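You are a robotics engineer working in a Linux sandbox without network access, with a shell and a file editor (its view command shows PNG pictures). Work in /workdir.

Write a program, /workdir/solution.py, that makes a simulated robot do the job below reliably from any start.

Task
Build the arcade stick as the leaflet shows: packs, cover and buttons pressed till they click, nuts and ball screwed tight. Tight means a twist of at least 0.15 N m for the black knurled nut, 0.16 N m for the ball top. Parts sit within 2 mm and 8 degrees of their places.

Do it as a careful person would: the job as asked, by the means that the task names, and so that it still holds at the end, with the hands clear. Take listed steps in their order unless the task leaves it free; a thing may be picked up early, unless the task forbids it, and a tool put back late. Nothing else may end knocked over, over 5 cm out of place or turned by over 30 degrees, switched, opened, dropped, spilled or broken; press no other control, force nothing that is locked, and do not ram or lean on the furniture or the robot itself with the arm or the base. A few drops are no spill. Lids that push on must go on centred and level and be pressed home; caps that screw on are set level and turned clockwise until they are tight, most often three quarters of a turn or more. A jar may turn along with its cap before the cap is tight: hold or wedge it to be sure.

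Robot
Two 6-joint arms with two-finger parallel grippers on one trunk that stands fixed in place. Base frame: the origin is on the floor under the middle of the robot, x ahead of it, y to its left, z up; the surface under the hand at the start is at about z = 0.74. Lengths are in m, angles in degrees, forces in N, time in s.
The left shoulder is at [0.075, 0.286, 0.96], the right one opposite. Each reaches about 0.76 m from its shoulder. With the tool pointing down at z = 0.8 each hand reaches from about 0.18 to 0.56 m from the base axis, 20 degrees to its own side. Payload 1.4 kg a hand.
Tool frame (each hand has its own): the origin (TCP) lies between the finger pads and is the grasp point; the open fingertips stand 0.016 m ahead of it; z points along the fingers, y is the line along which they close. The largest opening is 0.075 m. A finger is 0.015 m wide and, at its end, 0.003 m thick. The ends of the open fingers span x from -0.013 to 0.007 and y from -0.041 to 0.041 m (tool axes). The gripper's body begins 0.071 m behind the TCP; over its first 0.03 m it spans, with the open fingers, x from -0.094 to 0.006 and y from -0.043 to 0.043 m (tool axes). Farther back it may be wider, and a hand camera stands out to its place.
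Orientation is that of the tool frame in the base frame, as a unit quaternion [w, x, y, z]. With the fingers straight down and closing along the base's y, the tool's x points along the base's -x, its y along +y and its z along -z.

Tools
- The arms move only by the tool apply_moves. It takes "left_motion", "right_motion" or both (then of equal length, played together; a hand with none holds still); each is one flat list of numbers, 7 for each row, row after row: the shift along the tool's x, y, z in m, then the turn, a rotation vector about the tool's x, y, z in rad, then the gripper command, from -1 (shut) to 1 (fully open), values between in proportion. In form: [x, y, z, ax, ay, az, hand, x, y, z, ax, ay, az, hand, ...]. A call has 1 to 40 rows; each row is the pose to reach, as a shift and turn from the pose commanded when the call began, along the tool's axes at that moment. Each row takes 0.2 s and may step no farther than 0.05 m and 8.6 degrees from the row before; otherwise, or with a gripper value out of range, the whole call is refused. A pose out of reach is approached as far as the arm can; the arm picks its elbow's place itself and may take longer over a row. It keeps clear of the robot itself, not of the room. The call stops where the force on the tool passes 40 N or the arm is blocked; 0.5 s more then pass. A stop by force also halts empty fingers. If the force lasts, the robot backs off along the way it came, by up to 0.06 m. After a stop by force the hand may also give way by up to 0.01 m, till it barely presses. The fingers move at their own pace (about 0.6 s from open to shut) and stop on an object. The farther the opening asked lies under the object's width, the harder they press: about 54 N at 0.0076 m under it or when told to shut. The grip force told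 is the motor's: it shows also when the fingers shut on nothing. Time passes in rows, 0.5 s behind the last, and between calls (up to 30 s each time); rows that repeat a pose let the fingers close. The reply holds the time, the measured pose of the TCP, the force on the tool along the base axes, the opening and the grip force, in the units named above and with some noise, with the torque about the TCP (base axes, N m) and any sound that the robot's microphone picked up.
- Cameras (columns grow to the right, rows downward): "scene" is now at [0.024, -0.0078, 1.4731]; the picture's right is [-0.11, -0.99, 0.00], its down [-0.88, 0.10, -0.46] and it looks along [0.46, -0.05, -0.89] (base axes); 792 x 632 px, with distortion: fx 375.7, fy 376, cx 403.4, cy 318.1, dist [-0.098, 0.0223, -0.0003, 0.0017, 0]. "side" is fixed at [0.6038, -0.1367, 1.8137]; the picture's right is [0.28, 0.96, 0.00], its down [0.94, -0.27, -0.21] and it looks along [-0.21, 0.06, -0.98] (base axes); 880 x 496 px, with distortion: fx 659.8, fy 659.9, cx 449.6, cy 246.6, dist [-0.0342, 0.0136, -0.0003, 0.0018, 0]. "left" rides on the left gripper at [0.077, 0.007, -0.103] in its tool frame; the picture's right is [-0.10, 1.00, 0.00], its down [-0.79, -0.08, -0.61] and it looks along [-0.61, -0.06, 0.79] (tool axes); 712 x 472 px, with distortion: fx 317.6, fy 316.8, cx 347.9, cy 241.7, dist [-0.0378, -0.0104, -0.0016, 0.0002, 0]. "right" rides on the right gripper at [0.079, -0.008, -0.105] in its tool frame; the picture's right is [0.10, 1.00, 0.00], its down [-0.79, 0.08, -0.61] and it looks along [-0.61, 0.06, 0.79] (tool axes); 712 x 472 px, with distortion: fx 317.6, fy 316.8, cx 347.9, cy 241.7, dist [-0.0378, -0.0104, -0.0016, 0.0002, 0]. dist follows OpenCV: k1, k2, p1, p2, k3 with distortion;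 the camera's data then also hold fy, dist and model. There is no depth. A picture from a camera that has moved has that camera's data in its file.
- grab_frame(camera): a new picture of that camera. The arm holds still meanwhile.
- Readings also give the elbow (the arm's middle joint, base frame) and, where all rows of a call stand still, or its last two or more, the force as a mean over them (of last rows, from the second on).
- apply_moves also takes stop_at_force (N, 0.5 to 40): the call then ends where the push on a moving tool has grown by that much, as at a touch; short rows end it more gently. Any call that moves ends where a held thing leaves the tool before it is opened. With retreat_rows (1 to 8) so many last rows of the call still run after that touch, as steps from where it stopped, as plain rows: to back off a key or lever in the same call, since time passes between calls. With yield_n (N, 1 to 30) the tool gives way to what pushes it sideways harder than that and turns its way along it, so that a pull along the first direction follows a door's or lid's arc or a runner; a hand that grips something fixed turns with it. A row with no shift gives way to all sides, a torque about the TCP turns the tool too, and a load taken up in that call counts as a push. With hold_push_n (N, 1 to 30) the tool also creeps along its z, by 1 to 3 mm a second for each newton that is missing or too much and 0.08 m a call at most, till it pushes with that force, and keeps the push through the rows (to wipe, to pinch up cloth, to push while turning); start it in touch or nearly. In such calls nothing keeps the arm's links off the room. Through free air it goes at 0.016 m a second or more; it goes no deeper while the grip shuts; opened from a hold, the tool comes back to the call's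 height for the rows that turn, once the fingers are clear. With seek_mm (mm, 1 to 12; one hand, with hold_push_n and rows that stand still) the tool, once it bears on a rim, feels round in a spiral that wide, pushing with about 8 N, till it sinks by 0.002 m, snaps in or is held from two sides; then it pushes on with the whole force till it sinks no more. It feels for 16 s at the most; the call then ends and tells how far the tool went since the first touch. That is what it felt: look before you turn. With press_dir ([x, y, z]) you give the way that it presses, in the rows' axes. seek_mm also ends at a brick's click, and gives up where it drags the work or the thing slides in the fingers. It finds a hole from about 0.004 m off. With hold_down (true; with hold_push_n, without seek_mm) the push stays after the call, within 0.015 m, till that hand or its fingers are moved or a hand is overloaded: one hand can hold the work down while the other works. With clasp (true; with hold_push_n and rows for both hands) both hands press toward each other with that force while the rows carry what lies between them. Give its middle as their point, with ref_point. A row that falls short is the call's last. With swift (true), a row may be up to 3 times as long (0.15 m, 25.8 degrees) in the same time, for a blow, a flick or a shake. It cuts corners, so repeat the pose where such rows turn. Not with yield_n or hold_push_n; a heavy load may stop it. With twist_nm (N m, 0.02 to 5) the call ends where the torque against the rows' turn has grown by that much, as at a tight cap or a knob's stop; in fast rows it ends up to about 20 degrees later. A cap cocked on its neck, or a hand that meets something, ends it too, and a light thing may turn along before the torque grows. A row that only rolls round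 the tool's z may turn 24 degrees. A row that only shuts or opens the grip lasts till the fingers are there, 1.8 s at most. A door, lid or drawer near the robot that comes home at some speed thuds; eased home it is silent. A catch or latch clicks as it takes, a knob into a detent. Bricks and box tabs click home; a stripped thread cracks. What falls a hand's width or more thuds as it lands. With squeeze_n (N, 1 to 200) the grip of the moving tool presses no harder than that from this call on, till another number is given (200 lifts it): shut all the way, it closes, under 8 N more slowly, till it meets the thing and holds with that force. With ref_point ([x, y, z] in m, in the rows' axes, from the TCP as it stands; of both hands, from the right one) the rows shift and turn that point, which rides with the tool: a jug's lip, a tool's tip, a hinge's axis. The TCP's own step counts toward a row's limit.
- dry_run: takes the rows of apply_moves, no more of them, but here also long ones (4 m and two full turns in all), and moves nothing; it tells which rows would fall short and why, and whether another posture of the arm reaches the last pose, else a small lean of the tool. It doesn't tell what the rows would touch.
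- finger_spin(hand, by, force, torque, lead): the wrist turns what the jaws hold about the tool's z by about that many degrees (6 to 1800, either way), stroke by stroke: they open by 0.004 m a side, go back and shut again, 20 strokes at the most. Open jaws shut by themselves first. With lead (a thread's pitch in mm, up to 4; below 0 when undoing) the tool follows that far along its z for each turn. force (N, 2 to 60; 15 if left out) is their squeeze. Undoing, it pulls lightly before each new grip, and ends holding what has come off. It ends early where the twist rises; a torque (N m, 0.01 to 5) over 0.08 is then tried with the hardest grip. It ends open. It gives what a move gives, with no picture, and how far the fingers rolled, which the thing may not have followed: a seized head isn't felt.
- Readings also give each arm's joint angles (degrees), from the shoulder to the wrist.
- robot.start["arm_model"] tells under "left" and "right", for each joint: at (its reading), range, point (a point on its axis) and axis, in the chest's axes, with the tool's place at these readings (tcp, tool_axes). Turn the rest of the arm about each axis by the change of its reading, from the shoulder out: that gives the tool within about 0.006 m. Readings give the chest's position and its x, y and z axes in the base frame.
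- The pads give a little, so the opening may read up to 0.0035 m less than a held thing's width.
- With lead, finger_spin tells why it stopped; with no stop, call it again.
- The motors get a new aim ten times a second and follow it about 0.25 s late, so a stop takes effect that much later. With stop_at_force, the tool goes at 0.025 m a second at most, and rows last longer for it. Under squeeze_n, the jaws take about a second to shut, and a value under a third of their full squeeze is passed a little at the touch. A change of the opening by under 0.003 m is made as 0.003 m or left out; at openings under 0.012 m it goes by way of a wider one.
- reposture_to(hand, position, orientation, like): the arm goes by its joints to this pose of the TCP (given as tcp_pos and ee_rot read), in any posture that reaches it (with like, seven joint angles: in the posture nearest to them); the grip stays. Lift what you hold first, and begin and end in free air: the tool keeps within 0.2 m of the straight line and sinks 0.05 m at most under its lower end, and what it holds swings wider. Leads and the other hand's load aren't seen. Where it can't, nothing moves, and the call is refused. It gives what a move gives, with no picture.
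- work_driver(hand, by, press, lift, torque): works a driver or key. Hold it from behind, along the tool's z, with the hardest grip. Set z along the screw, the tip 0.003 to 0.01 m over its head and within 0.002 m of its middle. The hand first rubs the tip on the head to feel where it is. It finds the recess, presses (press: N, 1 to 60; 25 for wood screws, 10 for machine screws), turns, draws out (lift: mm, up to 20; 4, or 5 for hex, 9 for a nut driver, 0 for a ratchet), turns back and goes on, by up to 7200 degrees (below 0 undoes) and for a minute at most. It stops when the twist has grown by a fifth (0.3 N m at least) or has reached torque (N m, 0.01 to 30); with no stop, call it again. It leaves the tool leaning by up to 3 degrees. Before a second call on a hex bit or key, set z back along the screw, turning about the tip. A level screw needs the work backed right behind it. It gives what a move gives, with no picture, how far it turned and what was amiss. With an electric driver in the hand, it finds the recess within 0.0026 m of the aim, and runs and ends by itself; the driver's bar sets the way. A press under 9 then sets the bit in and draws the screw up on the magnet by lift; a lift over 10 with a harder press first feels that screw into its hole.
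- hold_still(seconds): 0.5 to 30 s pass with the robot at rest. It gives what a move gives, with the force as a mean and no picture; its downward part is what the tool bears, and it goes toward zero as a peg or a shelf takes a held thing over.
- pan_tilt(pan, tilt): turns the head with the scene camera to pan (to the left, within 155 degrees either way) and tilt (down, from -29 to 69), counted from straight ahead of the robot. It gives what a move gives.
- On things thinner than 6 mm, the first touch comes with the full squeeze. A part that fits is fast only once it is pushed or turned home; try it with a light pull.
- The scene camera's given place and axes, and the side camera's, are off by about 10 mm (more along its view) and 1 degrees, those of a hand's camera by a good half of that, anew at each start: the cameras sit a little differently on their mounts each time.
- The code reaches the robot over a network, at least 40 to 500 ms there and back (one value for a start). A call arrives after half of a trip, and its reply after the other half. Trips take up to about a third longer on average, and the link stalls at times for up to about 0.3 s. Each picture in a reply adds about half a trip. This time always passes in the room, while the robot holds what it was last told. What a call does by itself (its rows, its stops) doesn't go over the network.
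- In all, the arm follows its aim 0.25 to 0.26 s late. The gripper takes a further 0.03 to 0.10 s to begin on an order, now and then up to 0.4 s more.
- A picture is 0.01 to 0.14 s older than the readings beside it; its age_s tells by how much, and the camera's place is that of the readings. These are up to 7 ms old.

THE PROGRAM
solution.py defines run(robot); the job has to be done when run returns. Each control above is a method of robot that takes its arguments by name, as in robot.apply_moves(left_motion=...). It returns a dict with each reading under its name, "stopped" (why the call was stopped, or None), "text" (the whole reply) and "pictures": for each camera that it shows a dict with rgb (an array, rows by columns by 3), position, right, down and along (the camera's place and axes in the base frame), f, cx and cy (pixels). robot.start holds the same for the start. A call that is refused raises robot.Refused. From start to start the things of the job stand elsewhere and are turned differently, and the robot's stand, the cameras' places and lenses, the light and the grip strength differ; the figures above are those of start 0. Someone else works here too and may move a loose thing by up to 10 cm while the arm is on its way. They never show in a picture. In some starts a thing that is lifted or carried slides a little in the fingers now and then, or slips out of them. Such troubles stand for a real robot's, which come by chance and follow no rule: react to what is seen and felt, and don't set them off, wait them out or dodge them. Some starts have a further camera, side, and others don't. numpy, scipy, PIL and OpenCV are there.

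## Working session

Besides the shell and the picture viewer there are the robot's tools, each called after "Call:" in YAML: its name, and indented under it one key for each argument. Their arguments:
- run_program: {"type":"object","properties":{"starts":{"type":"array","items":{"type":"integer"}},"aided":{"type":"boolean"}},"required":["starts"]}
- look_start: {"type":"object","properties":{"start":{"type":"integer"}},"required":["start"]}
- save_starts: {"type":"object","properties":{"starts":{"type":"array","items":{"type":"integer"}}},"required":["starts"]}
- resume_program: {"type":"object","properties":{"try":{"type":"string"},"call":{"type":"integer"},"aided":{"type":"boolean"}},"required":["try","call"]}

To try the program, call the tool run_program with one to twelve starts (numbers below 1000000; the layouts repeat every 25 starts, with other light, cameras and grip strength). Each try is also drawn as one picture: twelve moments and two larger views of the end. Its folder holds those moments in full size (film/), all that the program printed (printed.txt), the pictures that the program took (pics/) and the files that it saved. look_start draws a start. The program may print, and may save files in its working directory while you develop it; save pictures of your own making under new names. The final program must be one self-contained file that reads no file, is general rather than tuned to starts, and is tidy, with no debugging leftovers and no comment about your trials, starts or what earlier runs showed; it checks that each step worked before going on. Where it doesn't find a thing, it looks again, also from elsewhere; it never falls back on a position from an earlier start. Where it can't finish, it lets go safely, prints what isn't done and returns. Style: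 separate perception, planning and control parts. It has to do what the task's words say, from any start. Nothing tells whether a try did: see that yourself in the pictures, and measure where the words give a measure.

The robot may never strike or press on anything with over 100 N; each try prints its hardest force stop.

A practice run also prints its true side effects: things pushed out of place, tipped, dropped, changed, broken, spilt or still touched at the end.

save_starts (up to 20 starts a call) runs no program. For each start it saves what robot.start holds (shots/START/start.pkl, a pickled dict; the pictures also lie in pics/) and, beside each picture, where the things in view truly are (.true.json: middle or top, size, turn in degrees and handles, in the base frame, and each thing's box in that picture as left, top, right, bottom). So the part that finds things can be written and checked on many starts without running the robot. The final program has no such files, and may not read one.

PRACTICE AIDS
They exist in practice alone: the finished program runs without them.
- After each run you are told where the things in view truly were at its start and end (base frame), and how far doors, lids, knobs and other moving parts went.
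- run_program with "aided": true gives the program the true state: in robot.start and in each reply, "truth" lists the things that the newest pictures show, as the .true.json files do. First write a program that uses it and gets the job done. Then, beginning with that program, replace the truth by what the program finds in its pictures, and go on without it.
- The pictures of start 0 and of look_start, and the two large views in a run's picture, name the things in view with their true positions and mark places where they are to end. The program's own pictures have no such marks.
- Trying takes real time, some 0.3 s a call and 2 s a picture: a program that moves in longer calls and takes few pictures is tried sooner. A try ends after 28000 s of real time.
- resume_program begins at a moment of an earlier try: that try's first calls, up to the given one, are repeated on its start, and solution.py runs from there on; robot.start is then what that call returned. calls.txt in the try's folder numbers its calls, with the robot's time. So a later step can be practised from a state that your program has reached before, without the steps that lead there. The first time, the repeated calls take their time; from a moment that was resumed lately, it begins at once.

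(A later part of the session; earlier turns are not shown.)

View /workdir/v/a.png

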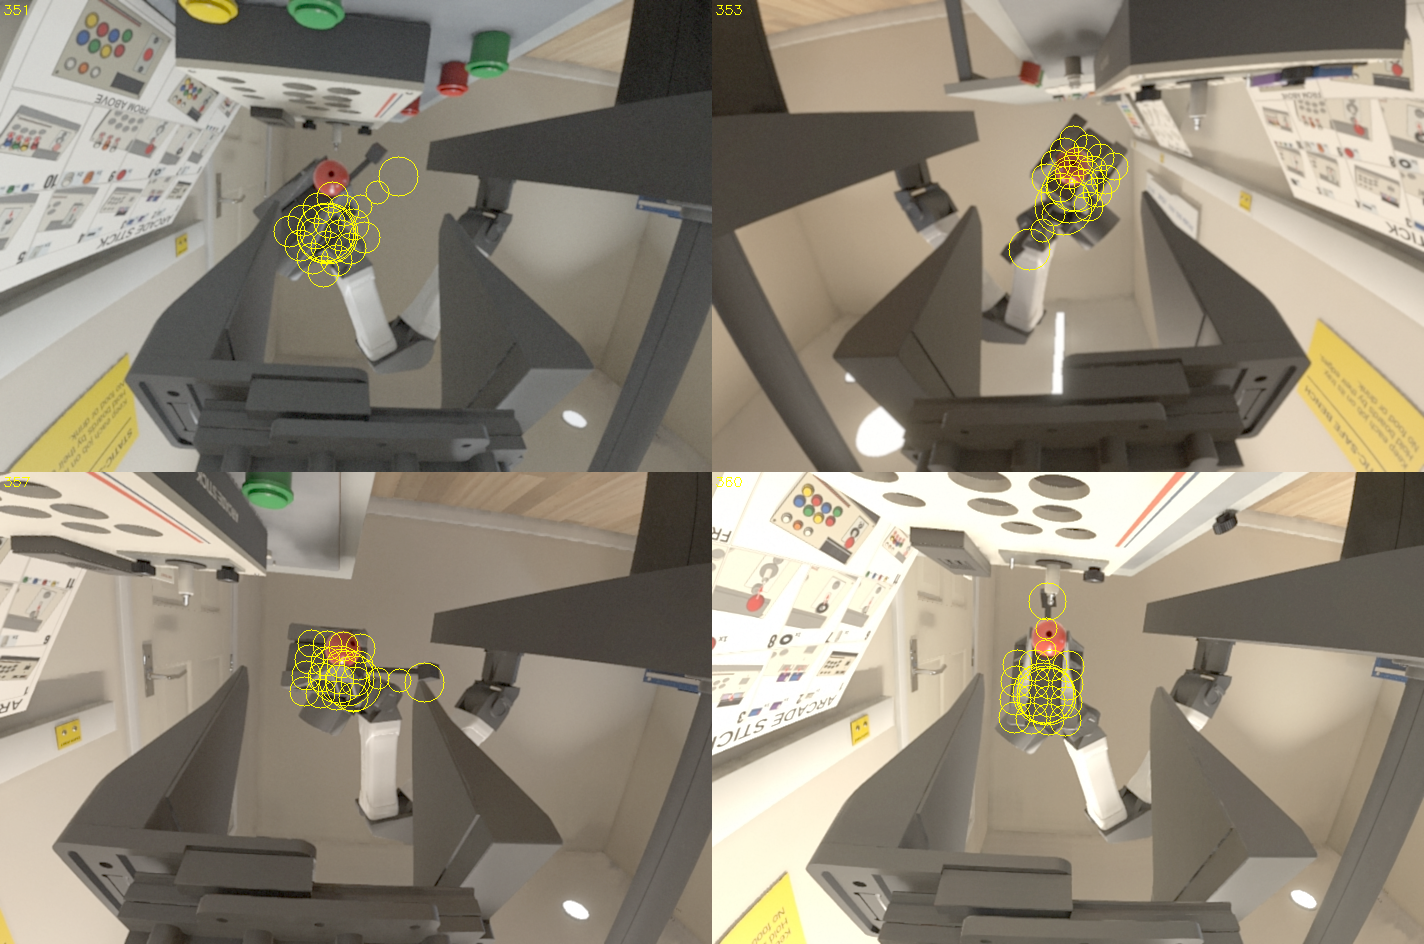

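```bash
cd /workdir; wc -l src/* dev/*.py; cat src/a_geometry.py src/b_arm.py
```

```text
   139 src/a_geometry.py
    74 src/b_arm.py
   140 src/c_shapes.py
   219 src/d_things.py
   195 src/e_pictures.py
   128 src/f_calibration.py
   120 src/g_world.py
   313 src/h_parts.py
   346 src/i_planning.py
   307 src/j_control.py
   170 src/k_scout.py
   193 src/l_job.py
    28 dev/arm0.py
    31 dev/base0.py
    15 dev/brief.py
     8 dev/build.py
    23 dev/cam0.py
    91 dev/caseba.py
    45 dev/core0.py
    47 dev/devhead.py
    15 dev/e1.py
    29 dev/e2.py
    36 dev/e3.py
    43 dev/e4.py
    37 dev/e5.py
    37 dev/e6.py
    98 dev/e7.py
    15 dev/e8.py
    15 dev/e9.py
    40 dev/fake.py
    75 dev/fingba.py
    32 dev/kin0.py
    53 dev/kinfit.py
    52 dev/lib.py
     5 dev/logonly.py
    19 dev/mont.py
    14 dev/t_aim.py
     4 dev/t_all.py
     5 dev/t_ball.py
    16 dev/t_ball0.py
    30 dev/t_cal.py
    11 dev/t_case.py
    17 dev/t_col.py
    42 dev/t_dims.py
    19 dev/t_dry.py
    15 dev/t_dry2.py
    20 dev/t_dry3.py
    17 dev/t_dry4.py
     9 dev/t_find.py
    12 dev/t_fits.py
    28 dev/t_fric.py
    17 dev/t_held.py
    10 dev/t_hyp.py
    15 dev/t_id.py
    16 dev/t_id2.py
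    13 dev/t_over.py
    45 dev/t_plan.py
     7 dev/t_plays.py
    14 dev/t_reach.py
     8 dev/t_scenes.py
     9 dev/t_show.py
    18 dev/t_slide.py
    13 dev/t_spots.py
    11 dev/t_targets.py
    12 dev/t_v.py
    13 dev/t_why.py
    12 dev/t_why2.py
     6 dev/t_zoom.py
  3731 total
"""Builds the arcade stick that the leaflet shows.

The file has five parts: geometry and models, perception, planning, control, and the job itself.
Lengths are in metres and angles in degrees. A pose is a 4 x 4 matrix; most helpers take stacks of them.
"""
import itertools
from collections import Counter
from dataclasses import dataclass, field

import cv2
import numpy as np
from scipy.optimize import linear_sum_assignment
from scipy.spatial.transform import Rotation

cv2.setNumThreads(1)

# ======================================================================================================================
# Geometry
# ======================================================================================================================

MM = 1e-3
DEG = np.pi / 180
X, Y, Z = np.eye(3)


def norm(v):
    return np.linalg.norm(v, axis=-1)


def unit(v):
    v = np.asarray(v, float)
    return v / np.maximum(norm(v), 1e-12)[..., None]


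def dot(a, b):
    return (a * b).sum(-1)


def angle_between(a, b):
    return np.arccos(np.clip(dot(unit(a), unit(b)), -1, 1)) / DEG


def pose(rotation=np.eye(3), place=(0, 0, 0)):
    rotation, place = np.asarray(rotation, float), np.asarray(place, float)
    result = np.zeros(np.broadcast_shapes(rotation.shape[:-2], place.shape[:-1]) + (4, 4))
    result[..., :3, :3], result[..., :3, 3], result[..., 3, 3] = rotation, place, 1
    return result


def shift(x=0.0, y=0.0, z=0.0):
    return pose(place=np.stack(np.broadcast_arrays(x, y, z), -1))


def rotation_of(vector):
    vector = np.array(vector, float)
    return Rotation.from_rotvec(vector.reshape(-1, 3)).as_matrix().reshape(vector.shape[:-1] + (3, 3))


def turn(axis, degrees):
    return pose(rotation_of(np.asarray(degrees, float)[..., None] * DEG * axis))


def twist(step):
    """The pose of a shift and a rotation vector."""
    step = np.asarray(step, float)
    return pose(rotation_of(step[..., 3:]), step[..., :3])


def untwist(frame):
    vector = Rotation.from_matrix(frame[..., :3, :3].reshape(-1, 3, 3)).as_rotvec()
    return np.concatenate([place_of(frame), vector.reshape(frame.shape[:-2] + (3,))], -1)


def place_of(frame):
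    return frame[..., :3, 3]


def axis_of(frame, index=2):
    return frame[..., :3, index]


def inverse(frame):
    rotation = np.swapaxes(frame[..., :3, :3], -1, -2)
    return pose(rotation, -(rotation @ frame[..., :3, 3:])[..., 0])


def swing(frame, vectors):
    return np.asarray(vectors, float) @ np.swapaxes(frame[..., :3, :3], -1, -2)


def carry(frame, points):
    return swing(frame, points) + (place_of(frame) if frame.ndim == 2 else place_of(frame)[..., None, :])


def moved(frame, offset):
    return pose(place=offset) @ frame


def about(point, rotation):
    return pose(place=point) @ rotation @ pose(place=-np.asarray(point))


def swing_onto(start, end):
    """The shortest turn that takes one direction to another."""
    normal = np.cross(start, end)
    normal = np.where(norm(normal)[..., None] < 1e-9, np.cross(start, [0.48, 0.6, 0.64]), normal)
    return turn(unit(normal), angle_between(start, end))


def between(first, second, shares):
    step = untwist(inverse(first) @ second)
    return first @ twist(np.multiply.outer(shares, step))


def gap(first, second):
    """Distance and angle between two poses."""
    step = untwist(inverse(first) @ second)
    return norm(step[..., :3]), norm(step[..., 3:]) / DEG


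def grid(*ranges):
    return np.stack(np.meshgrid(*ranges, indexing="ij"), -1).reshape(-1, len(ranges))


def products(first, second):
    return (first.reshape(-1, 1, 4, 4) @ second.reshape(1, -1, 4, 4)).reshape(-1, 4, 4)


def circle(count):
    angles = np.arange(count) * 2 * np.pi / count
    return np.stack([np.cos(angles), np.sin(angles)], -1)


def spread_directions(count):
    """Directions that cover a sphere evenly, from straight down to straight up."""
    heights, angles = np.linspace(-1, 1, count), np.arange(count) * np.pi * (3 - np.sqrt(5))
    return np.c_[np.sqrt(1 - heights ** 2)[:, None] * np.c_[np.cos(angles), np.sin(angles)], heights]


# ======================================================================================================================
# Model of the arms
# ======================================================================================================================

SIDES = {"left": 1.0, "right": -1.0}
JOINT_LIMITS = np.array([[-148, 173], [-88, 118], [2, 175], [-88, 88], [2, 178], [-118, 118]], float)
UPPER_ARM, FOREARM, FOREARM_BEND, WRIST, HAND, FINGER_BEND = 0.264, 0.245, 0.06, 0.074, 0.1663, 0.044
SHOULDER_ARM = 0.02
FULL_OPENING = 0.075
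POINTING_DOWN = turn(Y, 180)
LINK_MASSES = np.array([1.2, 1.0, 0.45, 0.35, 0.7])


def shoulder_of(hand):
    return np.array([0.06, 0.3 * SIDES[hand], 0.96])


def tool_pose(place, yaw, pitch=0.0):
    """The fingers point down, leaning away from the hand's camera by `pitch`."""
    return pose(place=place) @ turn(Z, yaw) @ turn(Y, -np.asarray(pitch, float)) @ POINTING_DOWN


def chain(hand, joints):
    """The tool's pose, and a point on each joint's axis and its direction."""
    side, q = SIDES[hand], np.moveaxis(np.asarray(joints, float), -1, 0)
    links = [(shoulder_of(hand), -side * Z, q[0]), (SHOULDER_ARM * X, Y, q[1]), (UPPER_ARM * Z, Y, q[2] - 90),
             (FOREARM * X + FOREARM_BEND * Z, Y, q[3]), (WRIST * X, side * Z, q[4] - 90), (HAND / 2 * X, -side * X, q[5])]
    frame, points, axes = np.eye(4), [], []
    for offset, axis, angle in links:
        frame = frame @ pose(place=offset) @ turn(axis, angle)
        points.append(place_of(frame))
        axes.append(frame[..., :3, :3] @ axis)
    tool = frame @ shift(HAND / 2) @ turn(Y, 90) @ shift(FINGER_BEND)
    return tool, np.stack(points, -2), np.stack(axes, -2)


def solve_joints(hand, tool):
    """The joint angles that give a pose of the tool; NaN where it is too far away."""
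    side, along, across = SIDES[hand], axis_of(tool), axis_of(tool, 0)
    wrist = place_of(tool) - HAND * along - FINGER_BEND * across - shoulder_of(hand)
    heading = np.arctan2(wrist[..., 1], wrist[..., 0])
    outward = np.stack([np.cos(heading), np.sin(heading), 0 * heading], -1)
    sideways = np.cross(Z, outward)
    yaw = np.arcsin(np.clip(dot(along, sideways), -1, 1))
    pitch = np.arctan2(-along[..., 2], dot(along, outward))
    pitch = np.where(pitch < -np.pi / 2, pitch + 2 * np.pi, pitch)
    out, up = dot(wrist, outward) - SHOULDER_ARM - WRIST * np.cos(pitch), wrist[..., 2] + WRIST * np.sin(pitch)
    forearm = np.hypot(FOREARM, FOREARM_BEND)
    cosine = (out ** 2 + up ** 2 - UPPER_ARM ** 2 - forearm ** 2) / (2 * UPPER_ARM * forearm)
    bend = np.arccos(np.where(abs(cosine) <= 1, cosine, np.nan))
    shoulder = np.arctan2(out, up) - np.arctan2(forearm * np.sin(bend), UPPER_ARM + forearm * np.cos(bend))
    elbow = bend + np.arctan2(FOREARM_BEND, FOREARM)
    unrolled = -np.sin(pitch)[..., None] * outward - np.cos(pitch)[..., None] * Z
    roll = np.arctan2(dot(np.cross(unrolled, across), along), dot(unrolled, across))
    return np.stack([-side * heading, shoulder, elbow, pitch - shoulder - elbow + np.pi / 2,
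                     np.pi / 2 + side * yaw, -side * roll], -1) / DEG


def jacobian(hand, joints):
    """Shift and turn of the tool (rows) for a radian of each joint (columns)."""
    tool, points, axes = chain(hand, joints)
    return np.swapaxes(np.concatenate([np.cross(axes, place_of(tool)[..., None, :] - points), axes], -1), -1, -2)


def gravity_torques(hand, joints):
    tool, points, axes = chain(hand, joints)
    gripper = place_of(tool @ shift(-0.03, 0, -0.095))
    centres = np.stack([points[..., 1:3, :].mean(-2), points[..., 2:4, :].mean(-2), points[..., 4, :],
                        points[..., 5, :], gripper], -2)
    moments = np.cross(centres[..., None, :, :] - points[..., None, :], -9.81 * LINK_MASSES[:, None] * Z)
    borne = np.arange(1, 6) >= np.arange(6)[:, None]
    return (dot(moments, axes[..., None, :]) * borne).sum(-1)
```

```bash
cd /workdir; cat src/c_shapes.py src/d_things.py
```

```text
# ======================================================================================================================
# Shapes
# ======================================================================================================================

BRIGHT = np.ones(3) / 3
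SMOOTH, CREASE, MARK = range(3)
EDGE = np.dtype([("point", float, 3), ("tangent", float, 3), ("outward", float, 3), ("faces", float, (2, 3)),
                 ("tint", float, 3), ("sort", int), ("piece", int)])


def edge_samples(starts, ends, spacing, **fields):
    """Points along straight edges, each with the fields of its edge."""
    starts, ends = np.reshape(starts, (-1, 3)), np.reshape(ends, (-1, 3))
    counts = np.maximum(1, np.round(norm(ends - starts) / spacing)).astype(int)
    edges = np.zeros(len(starts), EDGE)
    edges["point"], edges["tangent"], edges["piece"] = starts, ends - starts, -1
    for name, value in fields.items():
        edges[name] = value
    edges = np.repeat(edges, counts)
    edges["point"] += edges["tangent"] * np.concatenate([(np.arange(n) + 0.5) / n for n in counts])[:, None]
    edges["tangent"] = unit(edges["tangent"])
    return edges


def rectangle(half_x, half_y):
    return np.array([[1, 1], [-1, 1], [-1, -1], [1, -1]]) * [half_x, half_y]


def level(outline, z):
    return np.c_[outline, np.full(len(outline), z)] * MM


def mark(outline, z, tint, facing=1, spacing=3):
    """The border of a hole or label (mm) on a level face. `tint` weighs the colours that are stronger inside it."""
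    starts = level(outline, z)
    ends = np.roll(starts, -1, 0)
    return edge_samples(starts, ends, spacing * MM, outward=unit(np.cross(ends - starts, Z)), faces=facing * Z,
                        tint=tint, sort=MARK)


class Piece:
    """A convex solid, given as level outlines from the bottom up."""

    def __init__(self, rings, is_round):
        self.rings, self.is_round = np.array(rings), is_round
        self.corners = self.rings.reshape(-1, 3)
        self.following = np.roll(self.rings, -1, 1)
        self.walls = unit(np.cross((self.following - self.rings)[:-1], np.diff(self.rings, axis=0)))
        self.normals = np.vstack([self.walls.reshape(-1, 3), Z, -Z])
        self.offsets = (self.corners @ self.normals.T).max(0)
        self.middle = (self.corners.max(0) + self.corners.min(0)) / 2
        self.half = np.ptp(self.corners, axis=0) / 2

    def edges(self, spacing):
        cap = np.broadcast_to(Z, self.walls[:1].shape)
        tiers = np.concatenate([-cap, self.walls, cap])
        starts = np.concatenate([self.rings, self.rings[:-1]])
        ends = np.concatenate([self.following, self.rings[1:]])
        faces = np.concatenate([np.stack([tiers[:-1], tiers[1:]], -2),
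                                np.stack([np.roll(self.walls, 1, 1), self.walls], -2)]).reshape(-1, 2, 3)
        sort = np.where(angle_between(faces[:, 0], faces[:, 1]) > 50, CREASE, SMOOTH)
        return edge_samples(starts, ends, spacing, faces=faces, outward=unit(faces.sum(1)), sort=sort)

    def crossing(self, eyes, points):
        """Whether each line of sight meets the solid, and at what share of the way to its point."""
        rate = (points - eyes) @ self.normals.T
        share = (self.offsets - 0.1 * MM - eyes @ self.normals.T) / np.where(abs(rate) < 1e-9, 1e-9, rate)
        enters, leaves = np.where(rate < 0, share, -np.inf).max(-1), np.where(rate > 0, share, np.inf).min(-1)
        return enters < leaves, enters

    def distance(self, points):
        """From the box or cylinder round the solid; below zero inside it."""
        points = abs(points - self.middle)
        if self.is_round:
            beyond = np.stack([np.hypot(points[..., 0], points[..., 1]), points[..., 2]], -1) - self.half[1:]
        else:
            beyond = points - self.half
        return norm(np.maximum(beyond, 0)) + np.minimum(beyond.max(-1), 0)


class Globe(Piece):
    def distance(self, points):
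        return norm(points) - norm(self.corners).max()


def lathe(*profile, sort=Piece):
    """A turned piece, from pairs of radius and height in mm."""
    return sort([level(circle(32) * radius, z) for radius, z in profile], True)


def ball(radius, foot):
    angles = np.linspace(np.arccos(-foot / radius), 174 * DEG, 14)
    return lathe(*zip(radius * np.sin(angles), -radius * np.cos(angles)), sort=Globe)


def rod(radius, bottom, top):
    return lathe((radius, bottom), (radius, top))


def block(length, width, bottom, top, at=(0, 0)):
    return Piece([level(rectangle(length / 2, width / 2) + at, z) for z in (bottom, top)], False)


class Shape:
    """Convex pieces and marks, with the edges that a camera can see of them."""

    def __init__(self, pieces, marks=(), tint=(0, 0, 0), spacing=3):
        self.pieces, self.tint = list(pieces), np.array(tint, float)
        edges = [piece.edges(spacing * MM) for piece in self.pieces]
        for index, own in enumerate(edges):
            own["piece"] = index
        self.edges = np.concatenate(edges + list(marks))
        self.corners = np.vstack([piece.corners for piece in self.pieces] or [self.edges["point"]])
        self.radius = norm(self.corners).max()

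    def seen_from(self, eye):
        """The edges in view. Those of the outline take the shape's tint."""
        facing = dot(self.edges["faces"], (eye - self.edges["point"])[:, None]) > 0
        facing |= ~self.edges["faces"].any(-1)
        outline = facing[:, 0] != facing[:, 1]
        chosen = outline | (facing[:, 0] & (self.edges["sort"] != SMOOTH))
        edges, outline = self.edges[chosen], outline[chosen]
        hidden = np.zeros(len(edges), bool)
        for index, piece in enumerate(self.pieces if len(self.pieces) > 1 else ()):
            meets, share = piece.crossing(eye, edges["point"])
            meets &= edges["piece"] != index
            hidden |= meets & (share < 0.999)
            outline &= ~meets
        edges["tint"][outline] = self.tint
        edges["sort"][outline] = MARK
        return edges[~hidden]

    def distance(self, points):
        return np.min([piece.distance(points) for piece in self.pieces], 0)

    def depth(self, frame):
        """How far the shape reaches below its origin when it is turned like `frame`."""
        return -(frame[..., 2, :3] @ self.corners.T).min(-1)


# ======================================================================================================================
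# The hand and the things of the job (dimensions in mm)
# ======================================================================================================================

TABLE_TOP, MAT_TOP, WASHER_STAND_TOP, CASE_TOP = 0.740, 0.748, 0.7567, 0.798
FINGERTIP = 16 * MM
FINGER_RIDGE = np.array([[4.95, 2.79, 16.2], [5.09, 7.62, -11.25], [5.6, 22.1, -47.35]]) * MM
FINGER_BACK = np.array([[4.93, 0.06, 15.95], [-5.99, 0.1, 16.0], [-18.61, 0.08, 1.85], [-41.5, 1.57, -24.0]]) * MM


def finger_outline(opening):
    """The edges of the dark fingers that stand out against the room in the hand's own camera."""
    edges = []
    for side, (line, outward) in itertools.product((1, -1), ((FINGER_RIDGE, Y), (FINGER_BACK, -Y))):
        line = (line + opening / 2 * Y) * [1, side, 1]
        edges.append(edge_samples(line[:-1], line[1:], 2.5 * MM, outward=side * outward, tint=-BRIGHT, sort=MARK))
    return Shape([], edges)


def hand_hulls(opening):
    """Convex pieces that cover the fingers and the gripper's body in the hand's own camera."""
    sections = [[(x, y, z) for x in (front, back) for y in (-0.3, thick)] for front, back, thick, z in
                ((5.3, -6.5, 3.1, 16.5), (5.5, -30, 7.9, -11), (9, -75, 30, -64))]
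    fingers = [(np.vstack(sections[i:i + 2]) * MM + opening / 2 * Y) * [1, side, 1] for i in (0, 1) for side in (1, -1)]
    return fingers + [block(110, 130, -85, -58, at=(-43, 0)).corners]


def finger_spheres():
    """Spheres (x, y, z, radius) that fill the finger whose pad lies in the plane y = 0."""
    spheres = []
    for z in (14.6, 11, 6, 0, -7, -15, -25, -37, -50, -62):
        radius = np.interp(z, (-53, -11, 16), (24.7, 7.6, 2.8)) / 2
        front, back = 6 - radius, np.interp(z, (-62, -41, 2, 16), (-82, -57, -19, -6.5)) + radius
        spheres += [(x, radius, z, radius) for x in np.linspace(back, front, int((front - back) / (radius + 2.5)) + 2)]
    return np.array(spheres) * MM


FINGER_SPHERES = finger_spheres()
BODY_SPHERES = np.array([(x, y, -88, 21) for x in (-79, -56, -33, -10) for y in (-33, -11, 11, 33)]
                        + [(-44, 0, -125, 44), (-44, 0, -175, 47), (-44, 0, -235, 52), (15, 0, -120, 17),
                           (45, 0, -115, 17), (78, 0, -104, 28)]) * MM


def hand_spheres(opening):
    finger = FINGER_SPHERES + [0, opening / 2, 0, 0]
    return np.vstack([finger, finger * [1, -1, 1, 1], BODY_SPHERES])


LARGE_HOLES = [(-4, -8), (10, -45), (10, -82), (4, -119), (-42, -8), (-28, -45), (-28, -82), (-34, -119)]
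SMALL_HOLES = [(62, -45), (62, -82), (62, -119)]
BATTERY_BAY, ENCODER_BAY, COVER_PLACE, LEVER_HOLE = (62, 103), (62, 48), (62, 76.5), (-28, 92)
STUDS = [(14, 92), (-70, 92)]

CASE_HOLES = ([circle(24) * 15 + at for at in LARGE_HOLES] + [circle(24) * 12 + at for at in SMALL_HOLES]
              + [rectangle(21.6, 21.6) + LEVER_HOLE, rectangle(14.5, 24.5) + BATTERY_BAY, rectangle(14.5, 21.5) + ENCODER_BAY])
CASE_STRIPE, CASE_RIM = rectangle(2.1, 72) + (-75.8, -57.5), rectangle(95, 150)
CASE_FACE = Shape([], [*[mark(hole, 0, -BRIGHT, spacing=5) for hole in CASE_HOLES],
                       mark(CASE_STRIPE, 0, -Y, spacing=8), mark(CASE_RIM, 0, BRIGHT, spacing=8)])
CASE_BODY = Shape([block(190, 300, -50, 0)])
CASE_STUDS = Shape([block(5, 5, 0, 12, at) for at in STUDS])
CASE_RAILS = [rectangle(20, 3) + (62, y) for y in (20, 133)]

# The bench round the case, in the case's frame: the mat's and the table's outlines and what stands on them.
CASE_AREA, MAT_AREA, TABLE_AREA = np.array([[[-95, -150], [95, 150]], [[-176, -370], [124, 370]],
                                            [[-201, -555], [330, 485]]]) * MM
MAT = Shape([block(300, 740, -58, -50, (-26, 0))], tint=-BRIGHT, spacing=10)
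TABLE = Shape([block(546, 1300, -100, -58, (72, -165))], spacing=100)
PEGS = Shape([block(6, 6, -50, -41, (-64, y)) for y in (195, 315)])
STAND_FOOT, STAND_PIN, STAND_POSE = Shape([rod(10, -50, -41.5)]), Shape([rod(5.5, -41.5, -37.5)]), shift(-0.064, 0.255)
CARD = Shape([block(12, 86, -50, -4, (120, 325))])
LEAFLET, LEAFLET_POSE = Shape([block(60, 470, -10, 305, (25, 0))], spacing=100), shift(0.135, 0, -0.05) @ turn(Y, 33)
CHEST = Shape([block(320, 860, 800, 856), block(120, 120, 856, 1500)], spacing=100)
SHOULDER, PARKED_ARM = Shape([rod(58, -100, 70)], spacing=100), Shape([rod(75, -80, 300)], spacing=100)
WHOLE_HAND = Shape([block(205, 125, -320, -60, (4, 0)), block(85, 95, -60, 16, (-32, 0))], spacing=100)


ANY_LEAN = np.arange(0, 360, 7.5)
CORNER_FIRST = np.add.outer([0, 90, 180, 270], np.arange(22.5, 68, 3.75)).ravel()


def pinch(bite, leans):
    """Poses of the tool whose fingertips pass the origin by `bite` mm, turned from pointing up by `leans`."""
    return turn(Y, leans) @ shift(0.3 * bite * MM, 0, bite * MM - FINGERTIP)


def pinches(height, bite, width, closings=np.eye(4), cost=0.0, leans=ANY_LEAN):
    """Grasps that shut on a point of a part's axis."""
    frames = shift(z=height * MM) @ products(closings, pinch(bite, leans))
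    return [(frame, width * MM, cost) for frame in frames]


class Kind:
    """A sort of part: its shape, how it may be grasped, the spins that leave it as it was, and how it can rest."""

    def __init__(self, name, colour, shape, grasps, spins, rests, label=None, flips=np.eye(4)):
        self.name, self.colour, self.label, self.shape, self.rests = name, colour, label, shape, rests
        self.period, self.is_round = 360 / spins, spins > 2
        self.spins = products(flips, turn(Z, np.arange(spins) * self.period))
        frames, widths, costs = map(np.array, zip(*grasps))
        free = np.ones(len(frames), bool)
        for width in np.unique(widths):
            spheres, chosen = hand_spheres(width + 2 * MM), widths == width
            free[chosen] = (shape.distance(carry(frames[chosen], spheres[:, :3])) - spheres[:, 3]).min(1) > 0
        self.grasps, self.widths, self.costs = frames[free], widths[free], costs[free]

    def turn_between(self, first, second):
        return gap(first @ self.spins, second)[1].min()


UPRIGHT, ON_END, ON_SIDE, UPSIDE_DOWN = np.eye(4), turn(Y, 90), turn(X, 90), turn(X, 180)
BOTH_WAYS, CROSSWISE, FLATWISE = turn(Z, [0, 180]), turn(Z, [90, 270]), turn(X, [90, 270])
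TINTS = {name: np.array(tint) / 2 for name, tint in dict(
    red=(1, -0.6, -0.4), orange=(0.8, 0, -0.8), yellow=(0.45, 0.45, -0.9), green=(-0.7, 1, -0.3),
    blue=(-0.8, 0, 0.8), purple=(0.25, -0.9, 0.65), white=2 * BRIGHT).items()}


def button(colour, hole):
    pieces = [lathe((hole - 1.5, -14.5), (hole - 0.35, -12.6), (hole - 0.35, 6.5)), rod(hole + 1.45, 6.5, 9.6),
              lathe((hole - 2.7, 9.6), (hole - 2.7, 12.6), (0.7 * hole - 2, 13.9), (2, 14.5))]
    grasps = pinches(8, 4, 2 * hole + 3) + pinches(8, 7, 2 * hole + 3, cost=-0.3)
    return Kind(f"{colour} button", colour, Shape(pieces, tint=TINTS[colour]), grasps, 24, [UPRIGHT, turn(Y, 85), UPSIDE_DOWN])


def pack(name, length, colour, stripe):
    shape = Shape([block(length - 0.3, 27.5, -9, 8.8)], [mark(rectangle(4, 11) + (length / 2 - 6.2, 0), 8.8, TINTS[stripe])],
                  TINTS[colour])
    grasps = (pinches(5, 3, 28, BOTH_WAYS) + pinches(5, 3, length, CROSSWISE, 0.5) + pinches(0, 4, 28, BOTH_WAYS, 0.5)
              + pinches(0, 4, length, CROSSWISE, 1) + pinches(0, 4, 18, FLATWISE, 1)
              + pinches(7.5, 1.5, length, CROSSWISE, 1, CORNER_FIRST))
    return Kind(name, colour, shape, grasps, 1, [UPRIGHT, ON_SIDE, inverse(ON_SIDE), UPSIDE_DOWN], stripe)


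def bore(radius, z, facing=1):
    return mark(circle(16) * radius, z, -BRIGHT, facing)


BALL_RADIUS = 17.5
BATTERY = pack("battery pack", 48, "blue", "red")
ENCODER = pack("encoder", 42, "purple", "white")
COVER = Kind("bay cover", "black", Shape([block(120.6, 41.8, -7, 6.9)], spacing=4),
             [grasp for x in (0, -22, 22, -44, 44) for grasp in pinches(2, 4, 42, shift(x * MM), (x / 40) ** 2)], 2, [UPRIGHT])
LEVER = Kind("lever unit", "grey",
             Shape([block(40, 40, -34.5, -8), block(104, 54, -8, -6), rod(4.55, -6, 25.3), rod(2.6, 25.3, 34.3)],
                   [mark(circle(12) * 3 + (x, 0), -6, -BRIGHT) for x in (-42, 42)], spacing=4),
             pinches(15, 9, 9, turn(Z, np.arange(0, 180, 15))), 2, [UPRIGHT])
NUT = Kind("knurled nut", "black",
           Shape([rod(6, -7, -3), lathe((10.2, -3), (10.9, -2), (10.9, 6), (10.2, 7))], [bore(2.5, 7), bore(2.5, -7, -1)]),
           pinches(2, 5, 22) + pinches(2, 3, 22, cost=0.5) + pinches(3, 1.5, 22, cost=1.5, leans=CORNER_FIRST),
           24, [UPRIGHT, ON_END, turn(Y, 42), UPSIDE_DOWN])
SLEEVE = Kind("shaft sleeve", "white", Shape([rod(6.85, -14.5, 14.5)], [bore(4.8, 14.5), bore(4.8, -14.5, -1)], BRIGHT),
              pinches(5, 7, 14) + pinches(0, 4, 14, cost=0.5) + pinches(0, 1.5, 14, cost=1, leans=CORNER_FIRST),
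              24, [UPRIGHT, ON_END], flips=turn(X, [0, 180]))
WASHER = Kind("dust washer", "black", Shape([rod(19, -1, 1)], [mark(circle(16) * 7.5, 1, 0 * BRIGHT)]),
              pinches(0, 3.5, 38) + pinches(0, -0.3, 38, cost=3), 24, [UPRIGHT])
BALL = Kind("ball top", "red", Shape([ball(BALL_RADIUS, -17.1)], tint=TINTS["red"]),
            pinches(0, 8, 35) + pinches(0, 8, 35, turn(X, [-40, -20, 20, 40]), 0.7), 24, [UPRIGHT, ON_END])
BUTTONS = {colour: button(colour, 15) for colour in ("red", "yellow", "green", "blue")}
BUTTONS.update({colour: button(colour, 12) for colour in ("white", "orange")})
SEARCH_ORDER = [(BALL, BUTTONS["red"]), (BATTERY, BUTTONS["blue"]), (ENCODER,), (BUTTONS["green"],), (BUTTONS["yellow"],),
                (BUTTONS["orange"],), (COVER,), (BUTTONS["white"],), (LEVER,), (NUT, WASHER), (SLEEVE,)]
LOOKALIKES = [(BALL, BUTTONS["red"]), (BATTERY, BUTTONS["blue"]), (NUT, WASHER), (SLEEVE, BUTTONS["white"])]


@dataclass
class Snap:
    """A part that is pushed home till it clicks: while it is held, or afterwards with the fingertips."""
    force: float
    while_held: bool = False


@dataclass
class Thread:
    """A part that is screwed on by about `length` degrees.

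    The fingers take it at `height` on its axis with `bite` (mm). Under `squeeze` they slip a good way above the twist
    that makes it tight, and far below one that would strip it.
    """
    length: float
    tight: float
    height: float
    bite: float
    width: float
    squeeze: float
    while_held: bool = True


class Step:
    """One part's place on the case, and heights above that place in mm: coming down, the part meets its counterpart at
    `entry`; the hand aims as low as `lowest`, and lets go at `let_go`. It may arrive tipped up by one of `tilts`."""

    def __init__(self, kind, at, z, entry, lowest, let_go, fastening=None, yaw=0, tilts=(0,)):
        self.kind, self.fastening, self.tilts = kind, fastening, tilts
        self.seat = shift(at[0] * MM, at[1] * MM, z * MM) @ turn(Z, yaw)
        self.entry, self.lowest, self.let_go = entry * MM, lowest * MM, let_go * MM

    def stages(self):
        """The heights through which the part is lowered, with a check at each."""
        top = self.entry + 4 * MM
        return np.linspace(top, self.lowest, int((top - self.lowest) / (11.5 * MM)) + 2)

    def arrivals(self):
        """The poses in which the part may be let go, tipped about its near lower edge."""
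        hinge = carry(self.seat, self.kind.shape.corners).min(0)
        return shift(z=self.let_go) @ about(hinge, turn(Y, np.negative(self.tilts))) @ self.seat


LEAFLET_STEPS = [
    Step(BATTERY, BATTERY_BAY, 1, 8, 2, 0, Snap(12, while_held=True), yaw=90),
    Step(ENCODER, ENCODER_BAY, 1, 8, 2, 0, Snap(12, while_held=True), yaw=90),
    Step(COVER, COVER_PLACE, 7, 10, -2, 1, Snap(26), yaw=90, tilts=(0, 5, 10, 15)),
    Step(LEVER, LEVER_HOLE, 8, 27, -3, 0),
    *[Step(NUT, at, 10, 9, 2, 5, Thread(2200, 0.15, 2, 4, 22, 200)) for at in STUDS],
    Step(SLEEVE, LEVER_HOLE, 17, 40, 10, 10),
    Step(WASHER, LEVER_HOLE, 4, 29, 7, 7),
    Step(BALL, LEVER_HOLE, 51, 9, 2, 6, Thread(2200, 0.16, 2, 9, 35, 15)),
    *[Step(BUTTONS[colour], at, -6.5, 21, 10, 10, Snap(14)) for colour, at in zip(
        "white orange white red yellow green blue green blue red yellow".split(), SMALL_HOLES + LARGE_HOLES)]]
```

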